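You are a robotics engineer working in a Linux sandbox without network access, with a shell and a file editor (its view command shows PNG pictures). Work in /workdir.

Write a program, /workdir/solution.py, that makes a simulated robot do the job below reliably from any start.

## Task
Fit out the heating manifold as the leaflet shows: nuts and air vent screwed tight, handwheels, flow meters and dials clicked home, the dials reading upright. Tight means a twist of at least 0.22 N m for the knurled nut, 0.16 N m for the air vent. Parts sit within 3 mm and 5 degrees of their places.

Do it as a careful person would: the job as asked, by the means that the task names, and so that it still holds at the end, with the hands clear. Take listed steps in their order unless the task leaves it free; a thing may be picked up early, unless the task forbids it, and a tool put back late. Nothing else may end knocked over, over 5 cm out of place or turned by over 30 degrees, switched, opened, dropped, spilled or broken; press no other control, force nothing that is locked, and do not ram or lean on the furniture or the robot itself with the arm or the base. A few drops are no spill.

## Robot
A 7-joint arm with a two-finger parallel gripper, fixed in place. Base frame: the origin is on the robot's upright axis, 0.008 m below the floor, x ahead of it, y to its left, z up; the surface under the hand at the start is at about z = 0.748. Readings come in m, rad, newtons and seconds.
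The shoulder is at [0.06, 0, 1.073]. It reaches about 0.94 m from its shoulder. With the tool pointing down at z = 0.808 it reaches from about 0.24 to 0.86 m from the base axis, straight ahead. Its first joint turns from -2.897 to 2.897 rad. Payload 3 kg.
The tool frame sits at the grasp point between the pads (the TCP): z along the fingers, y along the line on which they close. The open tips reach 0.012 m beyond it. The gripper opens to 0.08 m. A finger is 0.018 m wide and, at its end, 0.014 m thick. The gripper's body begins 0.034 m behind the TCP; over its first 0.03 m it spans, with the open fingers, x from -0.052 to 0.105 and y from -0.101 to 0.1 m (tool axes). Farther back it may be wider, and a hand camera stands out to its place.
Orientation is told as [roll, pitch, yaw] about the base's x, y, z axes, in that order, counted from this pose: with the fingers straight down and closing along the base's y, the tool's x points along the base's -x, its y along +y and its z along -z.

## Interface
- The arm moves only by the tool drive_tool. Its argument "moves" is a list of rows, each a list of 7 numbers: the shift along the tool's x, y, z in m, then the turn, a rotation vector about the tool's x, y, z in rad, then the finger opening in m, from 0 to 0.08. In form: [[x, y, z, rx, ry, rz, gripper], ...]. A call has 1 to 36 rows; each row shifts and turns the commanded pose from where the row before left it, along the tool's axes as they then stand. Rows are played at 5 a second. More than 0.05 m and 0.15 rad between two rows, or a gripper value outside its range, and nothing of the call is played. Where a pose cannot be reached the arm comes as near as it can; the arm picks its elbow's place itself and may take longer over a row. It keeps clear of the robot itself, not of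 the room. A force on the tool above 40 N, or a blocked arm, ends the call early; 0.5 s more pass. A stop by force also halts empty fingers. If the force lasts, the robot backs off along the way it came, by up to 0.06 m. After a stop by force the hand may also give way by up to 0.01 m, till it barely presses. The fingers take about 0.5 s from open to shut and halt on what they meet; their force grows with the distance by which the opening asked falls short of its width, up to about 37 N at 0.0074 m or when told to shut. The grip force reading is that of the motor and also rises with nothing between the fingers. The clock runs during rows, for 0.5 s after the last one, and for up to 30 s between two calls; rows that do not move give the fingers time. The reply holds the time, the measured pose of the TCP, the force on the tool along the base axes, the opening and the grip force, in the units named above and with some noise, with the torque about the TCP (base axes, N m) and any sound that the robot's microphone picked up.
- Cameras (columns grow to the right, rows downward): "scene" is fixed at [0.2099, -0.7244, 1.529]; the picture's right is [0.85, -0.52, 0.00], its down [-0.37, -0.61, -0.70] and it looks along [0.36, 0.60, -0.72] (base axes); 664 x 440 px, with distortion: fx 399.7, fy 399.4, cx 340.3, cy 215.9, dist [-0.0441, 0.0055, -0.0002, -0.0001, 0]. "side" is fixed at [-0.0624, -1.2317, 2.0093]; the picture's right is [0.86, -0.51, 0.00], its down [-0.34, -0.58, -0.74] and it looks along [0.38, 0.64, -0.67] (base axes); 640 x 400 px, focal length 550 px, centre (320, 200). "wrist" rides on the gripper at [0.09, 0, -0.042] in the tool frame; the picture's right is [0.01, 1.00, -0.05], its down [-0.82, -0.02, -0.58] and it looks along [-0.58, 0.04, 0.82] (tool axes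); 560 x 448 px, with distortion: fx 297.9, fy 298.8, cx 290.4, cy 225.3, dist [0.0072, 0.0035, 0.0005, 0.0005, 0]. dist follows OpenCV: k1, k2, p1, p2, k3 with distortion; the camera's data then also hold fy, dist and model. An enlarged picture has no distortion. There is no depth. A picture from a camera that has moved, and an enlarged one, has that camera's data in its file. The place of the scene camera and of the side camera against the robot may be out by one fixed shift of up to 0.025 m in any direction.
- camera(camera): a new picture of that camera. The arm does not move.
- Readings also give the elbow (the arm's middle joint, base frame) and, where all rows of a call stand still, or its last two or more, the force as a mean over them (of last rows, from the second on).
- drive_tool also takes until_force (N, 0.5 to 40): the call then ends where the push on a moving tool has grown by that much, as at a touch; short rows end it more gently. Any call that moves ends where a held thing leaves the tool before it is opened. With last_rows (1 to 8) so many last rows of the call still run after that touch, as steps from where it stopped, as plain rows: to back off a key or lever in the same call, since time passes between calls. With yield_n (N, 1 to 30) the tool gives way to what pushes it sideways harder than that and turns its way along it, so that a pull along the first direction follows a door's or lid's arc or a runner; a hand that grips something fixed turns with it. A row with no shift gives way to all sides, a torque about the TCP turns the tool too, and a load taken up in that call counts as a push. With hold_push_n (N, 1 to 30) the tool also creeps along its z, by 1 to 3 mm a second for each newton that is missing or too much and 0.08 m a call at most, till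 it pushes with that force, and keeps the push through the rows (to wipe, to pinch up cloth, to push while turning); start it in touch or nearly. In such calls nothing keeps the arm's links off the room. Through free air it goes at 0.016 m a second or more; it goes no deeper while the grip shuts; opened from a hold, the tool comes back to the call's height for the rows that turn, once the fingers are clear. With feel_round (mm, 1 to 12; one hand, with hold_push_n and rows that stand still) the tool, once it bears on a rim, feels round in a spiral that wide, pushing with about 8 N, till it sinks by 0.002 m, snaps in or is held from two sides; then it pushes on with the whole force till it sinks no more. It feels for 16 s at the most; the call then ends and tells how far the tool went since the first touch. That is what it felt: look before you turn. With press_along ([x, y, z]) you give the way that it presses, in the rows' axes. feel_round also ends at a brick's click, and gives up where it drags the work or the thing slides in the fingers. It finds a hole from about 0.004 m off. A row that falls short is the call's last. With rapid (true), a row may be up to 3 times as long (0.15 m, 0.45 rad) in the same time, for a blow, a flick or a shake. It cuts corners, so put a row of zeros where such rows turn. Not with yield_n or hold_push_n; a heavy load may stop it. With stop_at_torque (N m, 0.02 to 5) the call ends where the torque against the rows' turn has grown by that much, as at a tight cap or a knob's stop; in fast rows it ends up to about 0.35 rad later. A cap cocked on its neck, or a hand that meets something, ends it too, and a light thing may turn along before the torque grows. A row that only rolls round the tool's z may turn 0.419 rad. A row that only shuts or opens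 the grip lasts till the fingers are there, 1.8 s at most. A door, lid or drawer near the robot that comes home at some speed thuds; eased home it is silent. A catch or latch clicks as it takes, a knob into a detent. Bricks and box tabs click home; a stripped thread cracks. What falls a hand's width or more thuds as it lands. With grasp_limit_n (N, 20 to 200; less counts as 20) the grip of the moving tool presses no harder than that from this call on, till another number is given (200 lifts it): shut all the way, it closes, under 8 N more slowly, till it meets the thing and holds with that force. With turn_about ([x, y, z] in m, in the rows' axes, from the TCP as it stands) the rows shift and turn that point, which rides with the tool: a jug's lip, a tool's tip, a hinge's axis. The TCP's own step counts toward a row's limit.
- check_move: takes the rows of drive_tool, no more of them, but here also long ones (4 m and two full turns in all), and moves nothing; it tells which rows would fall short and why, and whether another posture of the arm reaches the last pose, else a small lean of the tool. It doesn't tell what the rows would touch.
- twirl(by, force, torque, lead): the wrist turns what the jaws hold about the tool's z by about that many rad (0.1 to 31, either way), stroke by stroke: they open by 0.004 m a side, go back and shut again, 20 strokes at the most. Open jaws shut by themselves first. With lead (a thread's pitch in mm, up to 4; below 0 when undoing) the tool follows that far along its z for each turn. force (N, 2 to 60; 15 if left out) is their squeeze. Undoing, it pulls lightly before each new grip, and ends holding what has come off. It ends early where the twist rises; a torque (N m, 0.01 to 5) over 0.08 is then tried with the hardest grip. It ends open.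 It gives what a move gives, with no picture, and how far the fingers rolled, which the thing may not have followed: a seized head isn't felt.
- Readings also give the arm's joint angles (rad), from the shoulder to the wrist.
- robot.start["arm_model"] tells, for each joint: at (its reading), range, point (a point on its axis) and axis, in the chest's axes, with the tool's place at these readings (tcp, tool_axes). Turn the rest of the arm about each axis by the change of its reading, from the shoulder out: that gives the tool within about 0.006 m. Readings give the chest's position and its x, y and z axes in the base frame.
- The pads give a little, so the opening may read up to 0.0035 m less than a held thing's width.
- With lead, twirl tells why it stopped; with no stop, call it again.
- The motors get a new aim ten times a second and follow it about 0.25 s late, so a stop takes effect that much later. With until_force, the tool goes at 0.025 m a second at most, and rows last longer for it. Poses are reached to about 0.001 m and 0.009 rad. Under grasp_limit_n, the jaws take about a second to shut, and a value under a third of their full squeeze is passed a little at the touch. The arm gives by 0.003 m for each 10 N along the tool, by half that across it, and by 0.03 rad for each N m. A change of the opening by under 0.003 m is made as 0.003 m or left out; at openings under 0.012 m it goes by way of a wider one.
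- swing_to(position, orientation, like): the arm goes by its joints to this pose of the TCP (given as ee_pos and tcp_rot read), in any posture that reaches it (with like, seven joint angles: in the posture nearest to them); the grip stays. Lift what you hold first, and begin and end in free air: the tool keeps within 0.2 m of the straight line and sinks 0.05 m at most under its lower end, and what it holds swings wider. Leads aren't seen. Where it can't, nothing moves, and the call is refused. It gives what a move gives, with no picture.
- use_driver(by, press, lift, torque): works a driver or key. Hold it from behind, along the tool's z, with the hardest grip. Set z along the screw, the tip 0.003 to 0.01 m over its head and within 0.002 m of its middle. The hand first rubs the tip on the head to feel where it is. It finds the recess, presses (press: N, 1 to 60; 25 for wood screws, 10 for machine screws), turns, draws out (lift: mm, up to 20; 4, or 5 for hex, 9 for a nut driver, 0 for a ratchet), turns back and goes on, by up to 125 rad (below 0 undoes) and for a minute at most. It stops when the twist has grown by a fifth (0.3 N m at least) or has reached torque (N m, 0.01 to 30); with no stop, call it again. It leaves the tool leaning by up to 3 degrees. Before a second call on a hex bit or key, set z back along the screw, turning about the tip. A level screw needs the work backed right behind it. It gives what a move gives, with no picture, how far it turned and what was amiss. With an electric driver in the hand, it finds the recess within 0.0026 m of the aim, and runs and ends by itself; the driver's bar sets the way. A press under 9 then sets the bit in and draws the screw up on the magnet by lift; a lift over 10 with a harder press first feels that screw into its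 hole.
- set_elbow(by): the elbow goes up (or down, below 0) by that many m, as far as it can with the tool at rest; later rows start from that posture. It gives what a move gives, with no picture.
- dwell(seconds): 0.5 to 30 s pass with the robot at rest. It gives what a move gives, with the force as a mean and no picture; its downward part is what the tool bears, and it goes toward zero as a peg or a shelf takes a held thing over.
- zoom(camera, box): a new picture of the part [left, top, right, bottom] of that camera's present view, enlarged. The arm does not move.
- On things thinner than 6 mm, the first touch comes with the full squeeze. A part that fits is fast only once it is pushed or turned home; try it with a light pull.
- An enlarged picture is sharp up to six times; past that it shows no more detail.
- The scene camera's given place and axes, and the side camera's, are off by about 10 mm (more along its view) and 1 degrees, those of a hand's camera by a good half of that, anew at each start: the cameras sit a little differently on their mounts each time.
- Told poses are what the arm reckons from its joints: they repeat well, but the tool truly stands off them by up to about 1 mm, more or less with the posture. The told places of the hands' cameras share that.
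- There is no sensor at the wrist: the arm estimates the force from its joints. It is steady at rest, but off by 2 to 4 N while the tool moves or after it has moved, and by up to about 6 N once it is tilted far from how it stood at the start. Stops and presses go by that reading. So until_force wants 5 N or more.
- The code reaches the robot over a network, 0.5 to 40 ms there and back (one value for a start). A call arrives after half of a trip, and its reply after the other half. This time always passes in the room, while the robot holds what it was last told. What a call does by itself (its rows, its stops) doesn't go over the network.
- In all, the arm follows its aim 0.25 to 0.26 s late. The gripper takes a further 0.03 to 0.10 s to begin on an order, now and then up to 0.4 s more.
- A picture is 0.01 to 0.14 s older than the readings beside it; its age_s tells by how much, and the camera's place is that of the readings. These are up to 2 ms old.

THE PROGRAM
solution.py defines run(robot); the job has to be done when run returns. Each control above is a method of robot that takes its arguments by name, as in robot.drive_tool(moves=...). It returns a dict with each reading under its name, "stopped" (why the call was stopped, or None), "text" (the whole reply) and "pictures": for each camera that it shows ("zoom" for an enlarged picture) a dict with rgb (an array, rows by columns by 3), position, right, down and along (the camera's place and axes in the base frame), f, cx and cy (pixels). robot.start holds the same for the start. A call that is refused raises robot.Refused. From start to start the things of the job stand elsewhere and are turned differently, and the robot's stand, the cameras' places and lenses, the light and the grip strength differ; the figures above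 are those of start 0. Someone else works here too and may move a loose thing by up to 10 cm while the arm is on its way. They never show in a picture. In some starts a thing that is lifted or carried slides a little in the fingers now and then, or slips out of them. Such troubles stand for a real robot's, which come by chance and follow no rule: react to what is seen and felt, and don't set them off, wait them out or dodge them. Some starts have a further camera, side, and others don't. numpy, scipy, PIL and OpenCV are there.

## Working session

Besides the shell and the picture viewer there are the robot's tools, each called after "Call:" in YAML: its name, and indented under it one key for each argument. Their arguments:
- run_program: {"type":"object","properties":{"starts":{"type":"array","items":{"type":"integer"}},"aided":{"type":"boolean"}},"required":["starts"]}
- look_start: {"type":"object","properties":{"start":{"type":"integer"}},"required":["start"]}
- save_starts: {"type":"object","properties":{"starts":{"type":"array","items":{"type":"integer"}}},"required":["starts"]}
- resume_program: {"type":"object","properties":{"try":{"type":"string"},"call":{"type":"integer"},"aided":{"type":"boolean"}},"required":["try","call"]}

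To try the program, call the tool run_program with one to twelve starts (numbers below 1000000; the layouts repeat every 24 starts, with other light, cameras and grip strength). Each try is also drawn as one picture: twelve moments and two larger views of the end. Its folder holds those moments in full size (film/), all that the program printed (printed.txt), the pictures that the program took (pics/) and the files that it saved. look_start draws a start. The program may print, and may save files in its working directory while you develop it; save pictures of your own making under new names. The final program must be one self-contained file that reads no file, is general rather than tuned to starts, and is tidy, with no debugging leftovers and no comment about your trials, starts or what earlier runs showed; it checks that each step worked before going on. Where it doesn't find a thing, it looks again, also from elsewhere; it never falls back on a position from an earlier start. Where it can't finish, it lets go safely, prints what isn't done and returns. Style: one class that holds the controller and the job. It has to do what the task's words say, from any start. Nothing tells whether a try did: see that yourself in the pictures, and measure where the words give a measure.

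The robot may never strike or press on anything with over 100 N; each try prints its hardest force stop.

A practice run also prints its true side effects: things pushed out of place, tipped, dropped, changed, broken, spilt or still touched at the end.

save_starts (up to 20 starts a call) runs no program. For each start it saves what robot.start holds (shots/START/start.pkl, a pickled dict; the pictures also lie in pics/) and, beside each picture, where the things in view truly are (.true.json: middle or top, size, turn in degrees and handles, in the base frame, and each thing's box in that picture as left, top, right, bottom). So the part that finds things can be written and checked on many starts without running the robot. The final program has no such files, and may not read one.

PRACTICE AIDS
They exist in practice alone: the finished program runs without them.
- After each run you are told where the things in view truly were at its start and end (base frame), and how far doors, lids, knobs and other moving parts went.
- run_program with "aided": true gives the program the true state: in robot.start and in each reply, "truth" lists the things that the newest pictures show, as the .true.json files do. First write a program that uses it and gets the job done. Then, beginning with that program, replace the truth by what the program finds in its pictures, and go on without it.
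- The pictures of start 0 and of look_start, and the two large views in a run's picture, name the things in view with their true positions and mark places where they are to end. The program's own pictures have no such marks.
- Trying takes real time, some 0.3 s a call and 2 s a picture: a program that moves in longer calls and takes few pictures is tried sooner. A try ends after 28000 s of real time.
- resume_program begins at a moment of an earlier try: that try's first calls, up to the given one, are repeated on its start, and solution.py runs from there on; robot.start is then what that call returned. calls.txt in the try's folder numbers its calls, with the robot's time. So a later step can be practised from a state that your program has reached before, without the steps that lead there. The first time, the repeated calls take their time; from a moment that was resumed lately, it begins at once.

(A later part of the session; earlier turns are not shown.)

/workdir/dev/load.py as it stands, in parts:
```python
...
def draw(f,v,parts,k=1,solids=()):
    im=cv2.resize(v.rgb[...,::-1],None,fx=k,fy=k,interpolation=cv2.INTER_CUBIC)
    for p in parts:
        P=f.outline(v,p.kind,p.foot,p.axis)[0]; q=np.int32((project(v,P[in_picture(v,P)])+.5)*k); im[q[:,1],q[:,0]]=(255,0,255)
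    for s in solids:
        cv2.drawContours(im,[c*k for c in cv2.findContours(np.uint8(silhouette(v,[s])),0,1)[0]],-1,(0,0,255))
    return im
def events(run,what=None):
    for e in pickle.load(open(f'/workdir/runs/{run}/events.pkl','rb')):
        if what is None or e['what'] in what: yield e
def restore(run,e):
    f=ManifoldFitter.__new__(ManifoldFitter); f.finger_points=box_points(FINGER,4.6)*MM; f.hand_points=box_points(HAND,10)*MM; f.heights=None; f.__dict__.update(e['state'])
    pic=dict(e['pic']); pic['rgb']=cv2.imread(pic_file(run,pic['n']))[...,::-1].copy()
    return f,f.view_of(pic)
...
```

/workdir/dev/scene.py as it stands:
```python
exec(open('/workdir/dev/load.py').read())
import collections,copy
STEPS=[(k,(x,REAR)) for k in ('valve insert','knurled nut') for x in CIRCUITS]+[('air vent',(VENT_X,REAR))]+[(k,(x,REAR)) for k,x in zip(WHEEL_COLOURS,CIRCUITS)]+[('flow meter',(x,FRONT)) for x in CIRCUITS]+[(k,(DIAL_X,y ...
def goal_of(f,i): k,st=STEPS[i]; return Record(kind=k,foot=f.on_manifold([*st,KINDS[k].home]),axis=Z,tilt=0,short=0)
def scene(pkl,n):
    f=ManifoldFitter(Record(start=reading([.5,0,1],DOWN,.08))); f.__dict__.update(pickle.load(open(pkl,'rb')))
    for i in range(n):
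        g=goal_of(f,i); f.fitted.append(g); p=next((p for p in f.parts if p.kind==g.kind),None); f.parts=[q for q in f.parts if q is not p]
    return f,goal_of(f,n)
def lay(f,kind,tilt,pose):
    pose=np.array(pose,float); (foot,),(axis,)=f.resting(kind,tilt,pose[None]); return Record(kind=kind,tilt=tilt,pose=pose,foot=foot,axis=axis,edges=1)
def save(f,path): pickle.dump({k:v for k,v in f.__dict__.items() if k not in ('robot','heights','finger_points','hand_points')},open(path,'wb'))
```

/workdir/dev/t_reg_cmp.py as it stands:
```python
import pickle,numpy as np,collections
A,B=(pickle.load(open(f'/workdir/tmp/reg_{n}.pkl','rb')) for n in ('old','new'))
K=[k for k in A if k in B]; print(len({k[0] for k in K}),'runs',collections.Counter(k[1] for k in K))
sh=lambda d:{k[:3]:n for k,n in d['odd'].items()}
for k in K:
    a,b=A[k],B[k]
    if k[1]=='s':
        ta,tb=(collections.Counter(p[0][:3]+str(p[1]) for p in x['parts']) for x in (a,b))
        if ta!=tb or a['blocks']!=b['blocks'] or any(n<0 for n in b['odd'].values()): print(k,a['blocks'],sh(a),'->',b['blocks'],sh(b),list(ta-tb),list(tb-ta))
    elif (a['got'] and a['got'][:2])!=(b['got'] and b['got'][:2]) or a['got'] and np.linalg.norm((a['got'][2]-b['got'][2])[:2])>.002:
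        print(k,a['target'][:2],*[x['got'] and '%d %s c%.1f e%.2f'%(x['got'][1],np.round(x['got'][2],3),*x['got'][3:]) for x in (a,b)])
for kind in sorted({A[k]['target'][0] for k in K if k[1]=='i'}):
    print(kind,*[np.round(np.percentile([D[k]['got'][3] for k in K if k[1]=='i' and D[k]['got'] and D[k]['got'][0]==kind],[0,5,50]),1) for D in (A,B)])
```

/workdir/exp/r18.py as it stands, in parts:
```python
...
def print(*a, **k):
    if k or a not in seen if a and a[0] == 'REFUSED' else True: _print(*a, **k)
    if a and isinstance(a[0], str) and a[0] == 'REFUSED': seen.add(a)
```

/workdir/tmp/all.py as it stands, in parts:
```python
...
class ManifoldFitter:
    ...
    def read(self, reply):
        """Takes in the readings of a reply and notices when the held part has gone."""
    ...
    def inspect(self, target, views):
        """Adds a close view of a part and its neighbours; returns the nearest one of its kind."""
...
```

```bash
cd /workdir && cat src/a_head.py
```

```text
"""Fits out the heating manifold with a seven-joint arm, its gripper and its wrist camera.

The manifold serves as the target against which the wrist camera is calibrated. Loose parts are
found by matching their shapes to colours and edges, and grips are planned over a height map of
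the bench. A part that cannot be taken the right way round is set down and taken again.

Shapes are given in millimetres at nominal size; places are in metres in the base frame.
"""
import contextlib
import functools
import itertools
from types import SimpleNamespace as Record

import cv2
import numpy as np
from scipy.optimize import least_squares
from scipy.spatial.transform import Rotation

MM = 0.001
X, Y, Z = np.eye(3)
DOWN = np.diag([-1.0, 1.0, -1.0])

# The arm: joint ranges and the links from shoulder to elbow, wrist and tool.
JOINT_RANGE = np.array([[-2.86, 2.86], [-1.72, 1.72], [-2.86, 2.86], [0.11, 3.03],
                        [-2.86, 2.86], [-0.57, 3.12], [-3.64, 2.07]])
SHOULDER = np.array([0.06, 0, 1.073])
UPPER_ARM = np.array([0.0825, 0, 0.316])
FOREARM = np.array([-0.0825, 0, 0.384])
WRIST_TO_TOOL = np.array([-0.088, 0, 0.207])
FINGERTIP = 0.012
WIDE_OPEN = 0.08
ROUGH_BENCH = 0.748     # the bench's height to a centimetre; the camera finds it exactly

# Boxes are (x0, x1, y0, y1, z0, z1). A finger's y counts outward from its pad.
FINGER = [(-9, 9, 0, 14, -6, 12), (-10, 10, 2, 21, -14, -6), (-10, 10, 4, 26, -34, -14)]
HAND = [(-19, 19, -101, 101, -60, -34), (-25, 25, -104, 104, -85, -60),
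        (-32, 32, -104, 104, -126, -85), (-52, -30, -16, 16, -83, -47),
        (76, 96, -15, 15, -70, -41), (96, 110, -15, 15, -70, -52), (30, 80, -8, 8, -95, -60),
        (-45, 45, -50, 90, -200, -110)]

# The manifold: x runs along the bars, y away from the labels, z up from the bench.
FRONT, REAR = -40, 40
CIRCUITS = (-60, 0, 60)
DIAL_X, VENT_X, LABEL_Y, RIM = -122, 122, -86, 75
SOCKETS = np.array([(x, y, 0.0) for y in (REAR, FRONT) for x in (DIAL_X, *CIRCUITS)])
MANIFOLD = ([(-176, 176, -100, 76, 0, 8), (114, 130, 32, 48, 61, 71)]
            + [(x - 10, x + 10, -62, 62, 8, 31) for x in (-90, 90)]
            + [(-166, 156, y - 15, y + 15, 31, 61) for y in (FRONT, REAR)]
            + [(x - 12, x + 12, y - 12, y + 12, 61, RIM) for x, y, _ in SOCKETS]
            + [(x - 9, x + 9, y - 33, y - 15, 37, 55) for x in CIRCUITS for y in (FRONT, REAR)])

# Materials: mean and spread of (brightness, redness, blueness), as logarithms against the bench.
BENCH, SHADOW, BRASS, STEM, WOOD, LIGHT, GREY, DARK, RED, BLUE, GREEN, YELLOW = range(12)
MATERIALS = np.float32([
    [(0.00, 0.00, 0.00), (0.12, 0.022, 0.028)], [(-0.40, -0.01, -0.02), (0.35, 0.026, 0.035)],
    [(0.20, 0.25, -0.38), (0.42, 0.09, 0.18)], [(-0.35, 0.23, -0.36), (0.60, 0.11, 0.22)],
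    [(0.35, 0.27, -0.23), (0.45, 0.08, 0.13)], [(0.60, 0.13, 0.05), (0.32, 0.06, 0.08)],
    [(-0.05, 0.13, 0.03), (0.35, 0.11, 0.07)], [(-1.10, 0.11, 0.03), (0.55, 0.07, 0.08)],
    [(-0.22, 1.02, -0.03), (0.40, 0.29, 0.34)], [(-0.08, -0.39, 0.61), (0.50, 0.16, 0.17)],
    [(-0.03, -0.37, -0.40), (0.50, 0.12, 0.15)], [(0.33, 0.19, -0.79), (0.42, 0.09, 0.24)]])
GLARE = 1.0             # all that is brighter than this counts as white
WHEEL_COLOURS = {'blue handwheel': BLUE, 'green handwheel': GREEN, 'yellow handwheel': YELLOW}

# Flat faces are (corner, first side, second side, material); the first one is the best seen.
MANIFOLD_FACES = [((-176, -100, 8), (352, 0, 0), (0, 30, 0), LIGHT),
                  ((-176, -130, 0), (352, 0, 0), (0, 25, 0), BENCH),
                  ((-144, -55, 61), (288, 0, 0), (0, 30, 0), BRASS),
                  ((-144, 25, 61), (288, 0, 0), (0, 30, 0), BRASS)]
LEAFLET_FACES = [((-210, -96, 2), (420, 0, 0), (0, 160, 261), LIGHT),
                 ((-210, -96, 0), (0, 193, 0), (420, 0, 0), LIGHT)]
BLOCK_FACES = [[((-100, -w / 2, h), (200, 0, 0), (0, w, 0), WOOD),
                ((-100, -w / 2, 0), (200, 0, 0), (0, 0, h), WOOD),
                ((-100, w / 2, 0), (0, 0, h), (200, 0, 0), WOOD),
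                ((100, -w / 2, 0), (0, w, 0), (0, 0, h), WOOD),
                ((-100, -w / 2, 0), (0, 0, h), (0, w, 0), WOOD)] for w, h in ((50, 18), (18, 50))]

# Round things, from the foot up: (radius, height, material of the stretch that follows).
PROFILES = {
    'socket': [(0, 63, BRASS), (12, 63, BRASS), (12, 75.2, BRASS), (8.2, 74.5, STEM),
               (0, 74.5, STEM)],
    'valve insert': [(0, 0, BRASS), (7.8, 0, STEM), (7.8, 15, BRASS), (10.5, 15, BRASS),
                     (10.5, 19, BRASS), (6, 19, LIGHT), (6, 34.5, LIGHT), (3, 34.5, LIGHT),
                     (3, 45, LIGHT), (0, 45, LIGHT)],
    'knurled nut': [(0, 11.5, DARK), (6.6, 11.5, GREY), (12.3, 0, LIGHT), (15.9, 0, GREY),
                    (15.9, 14.4, LIGHT), (6.6, 14.4, DARK), (0, 14.4, DARK)],
    'air vent': [(0, 0, STEM), (9, 0, BRASS), (11.7, 0, BRASS), (11.7, 12.5, BRASS),
                 (16, 15.5, BRASS), (16, 45, BRASS), (14, 47, BRASS), (4.5, 47, DARK),
                 (4.5, 56, DARK), (0, 56, DARK)],
    'flow meter': [(0, 0, BRASS), (7.8, 0, STEM), (7.8, 16.5, RED), (11.8, 16.5, RED),
                   (11.8, 26.7, RED), (7.5, 26.7, GREY), (7.5, 55, RED), (0, 55, RED)],
    **{name: [(0, 2, DARK), (3.3, 2, paint), (5.4, 0, paint), (17, 0, paint), (17, 19.5, paint),
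              (15, 22, paint), (0, 22, paint)] for name, paint in WHEEL_COLOURS.items()},
    **{name: [(0, 0, BRASS), (7.8, 0, STEM), (7.8, 14, STEM), (11, 14, STEM), (11, 23.8, case),
              (22, 23.8, case), (22, 37, case), (19.5, 39, LIGHT), (0, 39, LIGHT)]
       for name, case in (('pressure gauge', DARK), ('thermometer', LIGHT))}}
SLENDER = ('valve insert', 'flow meter')    # these go into a socket from a leaning hand too
POLISHED = ('knurled nut',)                 # their steep faces mirror the bench
DIALS = ('pressure gauge', 'thermometer')
NEEDLE_FROM_UP = np.radians(124.5)
FACETS = 32     # round a dial's case; gripped between two of them it would turn

# rests: tilts in degrees in which a part can lie; rocks: from how far off it settles upright.
# holds: (radius, lower end, upper end) of a band to grip, and the height of the tool on it.
# meet, entered, home: the foot's height where it meets its seat, is surely in it, and ends.
KINDS = {
    'valve insert': Record(count=3, rests=(0, 80, 105), rocks=10, holds=[(6, 19, 35, 35.5)],
                           meet=RIM, entered=66, home=60, fixing='loose'),
    'knurled nut': Record(count=3, rests=(0, 90, 180), rocks=15,
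                          holds=[(16, 0, 15, 12), (16, 0, 15, 20)],
                          meet=106, entered=77, home=68, fixing='thread', twist=0.22),
    'air vent': Record(count=1, rests=(0, 90, 180), rocks=10,
                       holds=[(16, 15, 46, 40), (16, 15, 46, 28)],
                       meet=70.5, entered=68, home=60, fixing='thread', twist=0.16),
    'flow meter': Record(count=3, rests=(0, 99, 180), rocks=5,
                         holds=[(7.5, 27, 56, 44), (7.5, 27, 56, 53), (12, 16, 27, 22)],
                         meet=RIM, entered=67, home=59, fixing='click'),
    **{name: Record(count=1, rests=(0, 90, 180), rocks=15, holds=[(17, 0, 19, 12), (17, 0, 19, 22)],
                    meet=106, entered=101, home=96, fixing='click') for name in WHEEL_COLOURS},
    **{name: Record(count=1, rests=(0, 59, 90, 180), rocks=5, holds=[(22, 22, 37, 34)],
                    meet=RIM, entered=67, home=61, fixing='click') for name in DIALS}}

# The height map: cell size, half its width, and the margins by which obstacles are grown.
CELL, MAP_REACH = 0.0015, 0.75
MARGINS = (0, 0.0015, 0.0045, 0.009, 0.018)
TRAVEL_HEIGHT = 0.155
NEAREST_LOOKOUT = 0.46  # any nearer to its base, the arm folds up to look straight down
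SCREW_TWIST = 0.3
STROKE_START = -2.0     # the last joint's angle from which screwing strokes stay off its ends


def unit(vector):
    return vector / np.maximum(np.linalg.norm(vector, axis=-1, keepdims=True), 1e-9)


def heading(vector):
    return np.arctan2(vector[1], vector[0])


def turn(axis, angle):
    """Rotation matrices about the x, y or z axis (0, 1, 2) for any array of angles."""
    angle = np.asarray(angle, float)
    i, j = (axis + 1) % 3, (axis + 2) % 3
    matrix = np.zeros(angle.shape + (3, 3))
    matrix[..., axis, axis] = 1
    matrix[..., i, i] = matrix[..., j, j] = np.cos(angle)
    matrix[..., j, i], matrix[..., i, j] = np.sin(angle), -np.sin(angle)
    return matrix


def rotation(vector):
    return Rotation.from_rotvec(vector).as_matrix()


def angle_between(axes, other):
    return np.arccos(np.clip(((axes * other).sum() - 1) / 2, -1, 1))


def rotated(points, matrices):
    return points @ np.swapaxes(matrices, -1, -2)


def box_corners(box, margin=0):
    return np.array(list(itertools.product(*(np.reshape(box, (3, 2)) + [-margin, margin]))))


def box_points(boxes, spacing):
    """Points on the surfaces of boxes."""
    points = []
    for box in boxes:
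        ends = np.reshape(box, (3, 2))
        ticks = [np.linspace(a, b, int(np.ceil((b - a) / spacing)) + 1) for a, b in ends]
        for axis in range(3):
            grid = np.meshgrid(*ticks[:axis], ends[axis], *ticks[axis + 1:])
            points.append(np.stack(grid, -1).reshape(-1, 3))
    return np.unique(np.concatenate(points), axis=0)


def search(score, guess, span, count, rounds=7):
    """The best parameters within guess +- span and their score, by ever closer sampling."""
    random = np.random.default_rng(0)
    best, span = np.array([guess], float), np.array(span, float)
    for index in range(rounds):
        size = max(count // 4, 50) if index else count
        draws = best[random.integers(len(best), size=size)]
        draws = np.r_[best, draws + random.uniform(-1, 1, draws.shape) * span]
        scores = np.concatenate([score(draws[i:i + 500]) for i in range(0, len(draws), 500)])
        best = draws[np.argsort(-scores)[:max(3, size // 60)]]
        span = span * (0.55 if index else 0.28)
    return best[0], scores.max()


def forward(joints):
    """The tool's place and axes, the elbow and the wrist for one posture or many."""
    q = np.asarray(joints, float).T
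    upper = turn(2, q[0]) @ turn(1, q[1]) @ turn(2, q[2])
    fore = upper @ turn(1, q[3])
    hand = fore @ turn(2, q[4]) @ turn(1, q[5])
    elbow = SHOULDER + upper @ UPPER_ARM
    wrist = elbow + fore @ FOREARM
    return wrist + hand @ WRIST_TO_TOOL, hand @ turn(2, q[6]), elbow, wrist


def inverse(position, axes):
    """Elbow-up postures that reach a tool pose, solved for a fan of angles of the last joint."""
    reach = axes.T @ (position - SHOULDER)
    q7 = np.tile(np.radians(np.arange(0, 360, 2)) - heading(reach), 2)
    span = turn(2, q7) @ reach - WRIST_TO_TOOL
    upper, fore = np.linalg.norm(UPPER_ARM), np.linalg.norm(FOREARM)
    with np.errstate(invalid='ignore'):
        q4 = (np.arccos(((span ** 2).sum(1) - upper ** 2 - fore ** 2) / (2 * upper * fore))
              + np.arccos(unit(UPPER_ARM) @ unit(FOREARM)))
        arm = turn(1, -q4) @ UPPER_ARM + FOREARM
        sine = -span[:, 1] / arm[:, 0]
        cosine = np.repeat([1, -1], len(q7) // 2) * np.sqrt(1 - sine ** 2)
    q5 = np.arctan2(sine, cosine)
    q6 = np.arctan2(arm[:, 0] * cosine, arm[:, 2]) - np.arctan2(span[:, 0], span[:, 2])
    q4, q5, q6, q7 = np.array([q4, q5, q6, q7])[:, np.abs(q5) < 1.7]
    ball = axes @ turn(2, -q7) @ turn(1, -q6) @ turn(2, -q5) @ turn(1, -q4)
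    postures = np.concatenate([
        np.c_[np.arctan2(sign * ball[:, 1, 2], sign * ball[:, 0, 2]),
              sign * np.arccos(np.clip(ball[:, 2, 2], -1, 1)),
              np.arctan2(sign * ball[:, 2, 1], -sign * ball[:, 2, 0]), q4, q5, q6, q7]
        for sign in (1, -1)])
    low, high = JOINT_RANGE.T
    postures = (postures - low) % (2 * np.pi) + low
    return postures[((postures > low + 0.08) & (postures < high - 0.08)).all(1)
                    & (np.abs(postures[:, 2]) < 1.1)]


def between_pads(points):
    """Which points, given in the tool frame, the pads meet as they close."""
    return (np.abs(points[:, ::2] - [0, 0.0025]) < 0.0085).all(1)


def middle_of(kind):
    """The height of a round part's centre of volume above its foot."""
    radius, height, _ = np.array(PROFILES[kind]).T
    slices = np.diff(height) * (radius[1:] + radius[:-1]) ** 2
    return slices @ (height[1:] + height[:-1]) / 2 / slices.sum()


@functools.cache
def skin(kind):
    """Points spiralling over a round part, their normals scaled by area, and their materials."""
    radius, height, material = np.array(PROFILES[kind]).T
    ends = np.r_[0, np.cumsum(np.hypot(np.diff(radius), np.diff(height)))]
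    way = np.arange(0.01, ends[-1], 0.02)
    stretch, r = np.searchsorted(ends, way) - 1, np.interp(way, ends, radius)[:, None]
    outward = turn(2, np.arange(len(way)) * np.pi * (3 - 5 ** 0.5))[:, :, 0]
    normals = unit(outward * np.diff(height)[stretch, None] - Z * np.diff(radius)[stretch, None])
    points = outward * r + Z * np.interp(way, ends, height)[:, None]
    return points, normals * r * 2 * np.pi * 0.02, material[stretch].astype(int)


def visible(kind, points, eye):
    """Which points of a round part are not hidden from the eye by the part itself."""
    section = np.zeros((400, 150), np.uint8)
    cv2.fillPoly(section, [np.int32(np.array(PROFILES[kind])[:, :2] * 5 + [0, 5])], 1)
    rays = points[:, None] + unit(eye - points)[:, None] * np.arange(1.5, 50, 1.5)[:, None]
    rows = np.clip(rays[..., 2] * 5 + 5, 0, 399).astype(int)
    columns = np.minimum(np.hypot(rays[..., 0], rays[..., 1]) * 5 + 2, 149).astype(int)
    return ~section[rows, columns].any(1)


@functools.cache
def patches(kind):
    """A round part's points, normals, materials and seen areas, every ten degrees off its axis."""
    points, normals, materials = skin(kind)
    sights = []
    for direction in turn(1, np.radians(np.arange(0, 181, 10)))[:, :, 2]:
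        area = np.cumsum(np.maximum(normals @ direction, 0))
        picked = np.searchsorted(area, (np.arange(120) + 0.5) / 120 * area[-1])
        seen = visible(kind, points[picked], 300 * direction)
        sights.append((points[picked], unit(normals[picked]), materials[picked],
                       seen * area[-1] / 120))
    return [np.array(column) for column in zip(*sights)]


def facing(foot, axis, eye):
    """A round part's frame with z along its axis and x towards the eye."""
    side = unit(np.cross(axis, eye - foot))
    return np.stack(np.broadcast_arrays(np.cross(side, axis), side, axis), -1)


def project(view, points):
    local = (points - view.eye) @ (view.axes @ view.lens.T)
    return local[..., :2] / np.maximum(local[..., 2:], MM)


def unproject(view, pixels, height):
    """Where the rays through pixels meet a level plane."""
    rays = np.insert(pixels, 2, 1, -1) @ np.linalg.inv(view.axes @ view.lens.T)
    return view.eye + rays * (height - view.eye[2]) / np.minimum(rays[..., 2:], -0.01)


def in_picture(view, points):
    pixels = project(view, points)
    return ((pixels > 5) & (pixels < np.array(view.rgb.shape[1::-1]) - 5)).all(-1)


def sample(view, image, points):
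    """An image's values at a two-dimensional array of points in space."""
    return cv2.remap(image, np.float32(project(view, points)), None, cv2.INTER_LINEAR)


def odds_at(view, points, materials):
    pixels = np.clip(project(view, points) + 0.5, 0, np.array(view.rgb.shape[1::-1]) - 1)
    return view.odds[pixels[..., 1].astype(int), pixels[..., 0].astype(int), materials]


def silhouette(view, solids):
    """The pixels covered by convex solids, each given by points that span it."""
    mask = np.zeros(view.rgb.shape[:2], np.uint8)
    for points in solids:
        depth = (points - view.eye) @ view.axes[:, 2] - 0.005
        cuts = [(points[i] * depth[j] - points[j] * depth[i]) / (depth[j] - depth[i])
                for i in np.flatnonzero(depth < 0) for j in np.flatnonzero(depth > 0)]
        if (depth > 0).any():
            pixels = project(view, np.vstack([points[depth > 0], *cuts]))
            cv2.fillConvexPoly(mask, cv2.convexHull(np.int32(pixels + 0.5)), 1)
    return mask > 0


def edge_map(rgb, blur):
    """The colour gradient's structure tensor, evened out for local contrast and grain."""
    image = cv2.GaussianBlur(np.log(np.float32(rgb) + 40), (0, 0), blur)
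    dx, dy = (cv2.Scharr(image, -1, order, 1 - order, scale=1 / 32) for order in (1, 0))
    tensor = np.dstack([(dx * dx).sum(2), (dx * dy).sum(2), (dy * dy).sum(2)])
    energy = tensor[..., 0] + tensor[..., 2]
    around = cv2.GaussianBlur(energy, (0, 0), 3 * blur) + 8 * np.median(energy) + 1e-5
    return tensor / around[..., None]


def edge_match(view, points, tangents):
    """A function that tells how well slightly moved copies of these edges lie on seen ones."""
    along = unit(project(view, points + tangents * MM) - project(view, points))
    across = np.c_[along[:, 1] ** 2, -2 * along[:, 0] * along[:, 1], along[:, 0] ** 2]
    across *= in_picture(view, points)[:, None]
    count = max(across.any(1).sum(), len(points) / 4)

    def match(copies, coarse=False):
        tensor = sample(view, view.edges[coarse], copies)
        return np.sqrt(np.maximum((tensor * across).sum(-1), 0)).sum(-1) / count
    return match


def against_bench(rgb, bench):
    """Brightness, redness and blueness of each pixel against the bench's own colour there."""
    tone = np.log(cv2.GaussianBlur(np.float32(rgb), (0, 0), 0.8) + 8)
    tone = tone @ np.float32([[1 / 3, 1, 0], [1 / 3, -1, -1], [1 / 3, 0, 1]])
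    y, x = np.float32(np.indices(bench.shape)) / 300 - 1
    basis = np.dstack([x ** i * y ** j for i in range(3) for j in range(3 - i)])
    step = bench.sum() // 5000 + 1
    terms, tones = basis[bench][::step], tone[bench][::step]
    picks = tones[::len(tones) // 60 + 1]
    votes = (np.linalg.norm((tones - picks[:, None]) / [4, 1, 1], axis=2) < 0.05).sum(1)
    usual, shading = picks[votes.argmax()], np.zeros((6, 3), np.float32)
    for _ in range(4):
        alike = np.linalg.norm((tones - usual - terms @ shading) / [4, 1, 1], axis=1) < 0.07
        normal = terms[alike].T @ terms[alike] + 5 * np.eye(6, dtype=np.float32)
        shading = np.linalg.solve(normal, terms[alike].T @ (tones[alike] - usual))
    return np.minimum(tone - usual - basis @ shading, np.float32([GLARE, np.inf, np.inf]))
```

```bash
cd /workdir && cat > tmp/t86.py <<'E'
exec(open('/workdir/dev/scene.py').read())
run='065_start86'
for e in events(run,['inspect']):
    if e['pic']['n']==210:
        f,v=restore(run,e); t=f.target; f.read_dial=lambda *a:0; f.look=lambda:v
        print(t.kind,t.tilt,t.pose)
        p=f.inspect(t,[]); print(p.kind,p.tilt,p.pose,p.colours,p.edges)
        cv2.imwrite('tmp/o.png',draw(f,v,[p],2))
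E
python tmp/t86.py
```

```text
pressure gauge 0 [ 0.68 -0.05  0.  ]
pressure gauge 0 [ 0.68 -0.05  0.  ] 1.367243390220335 1.1068532480322657
```

View /workdir/tmp/o.png

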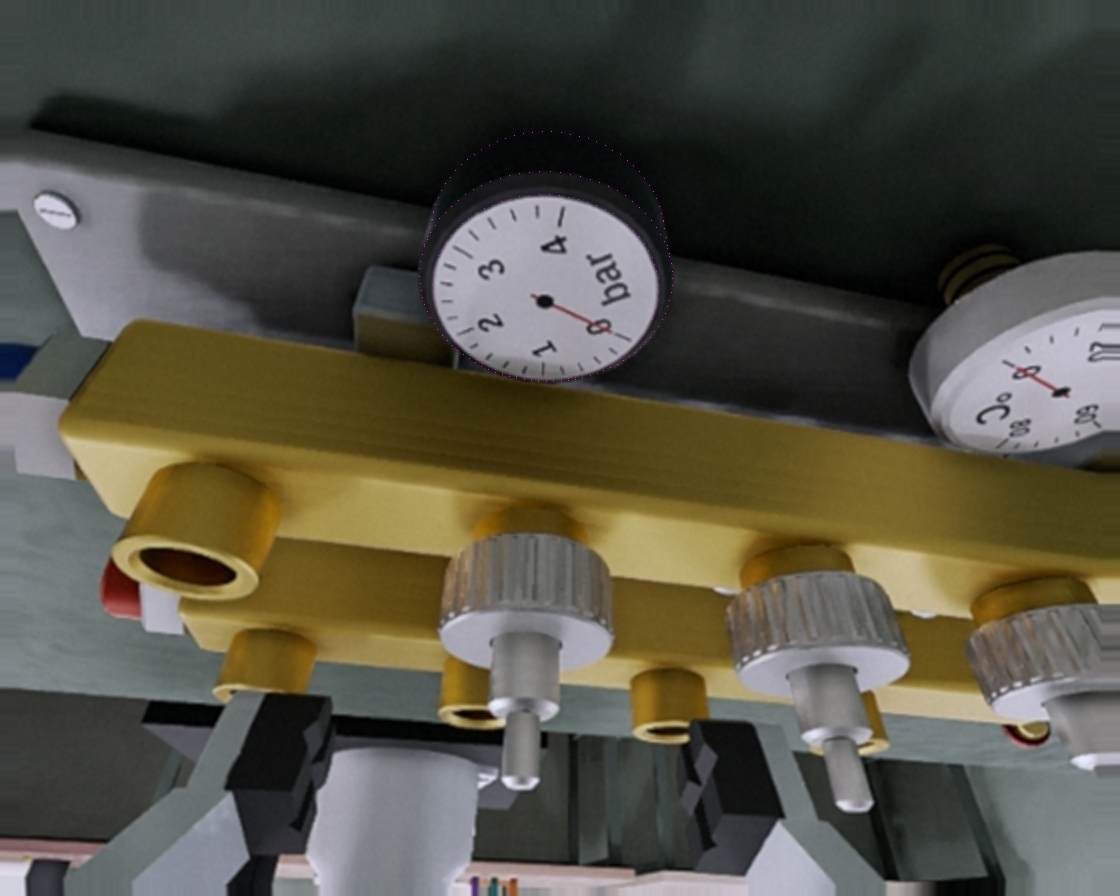

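```bash
cd /workdir && sleep 570; python dev/t_reg_cmp.py | head -1
```

```text
24 runs Counter({'i': 545, 's': 44})
```

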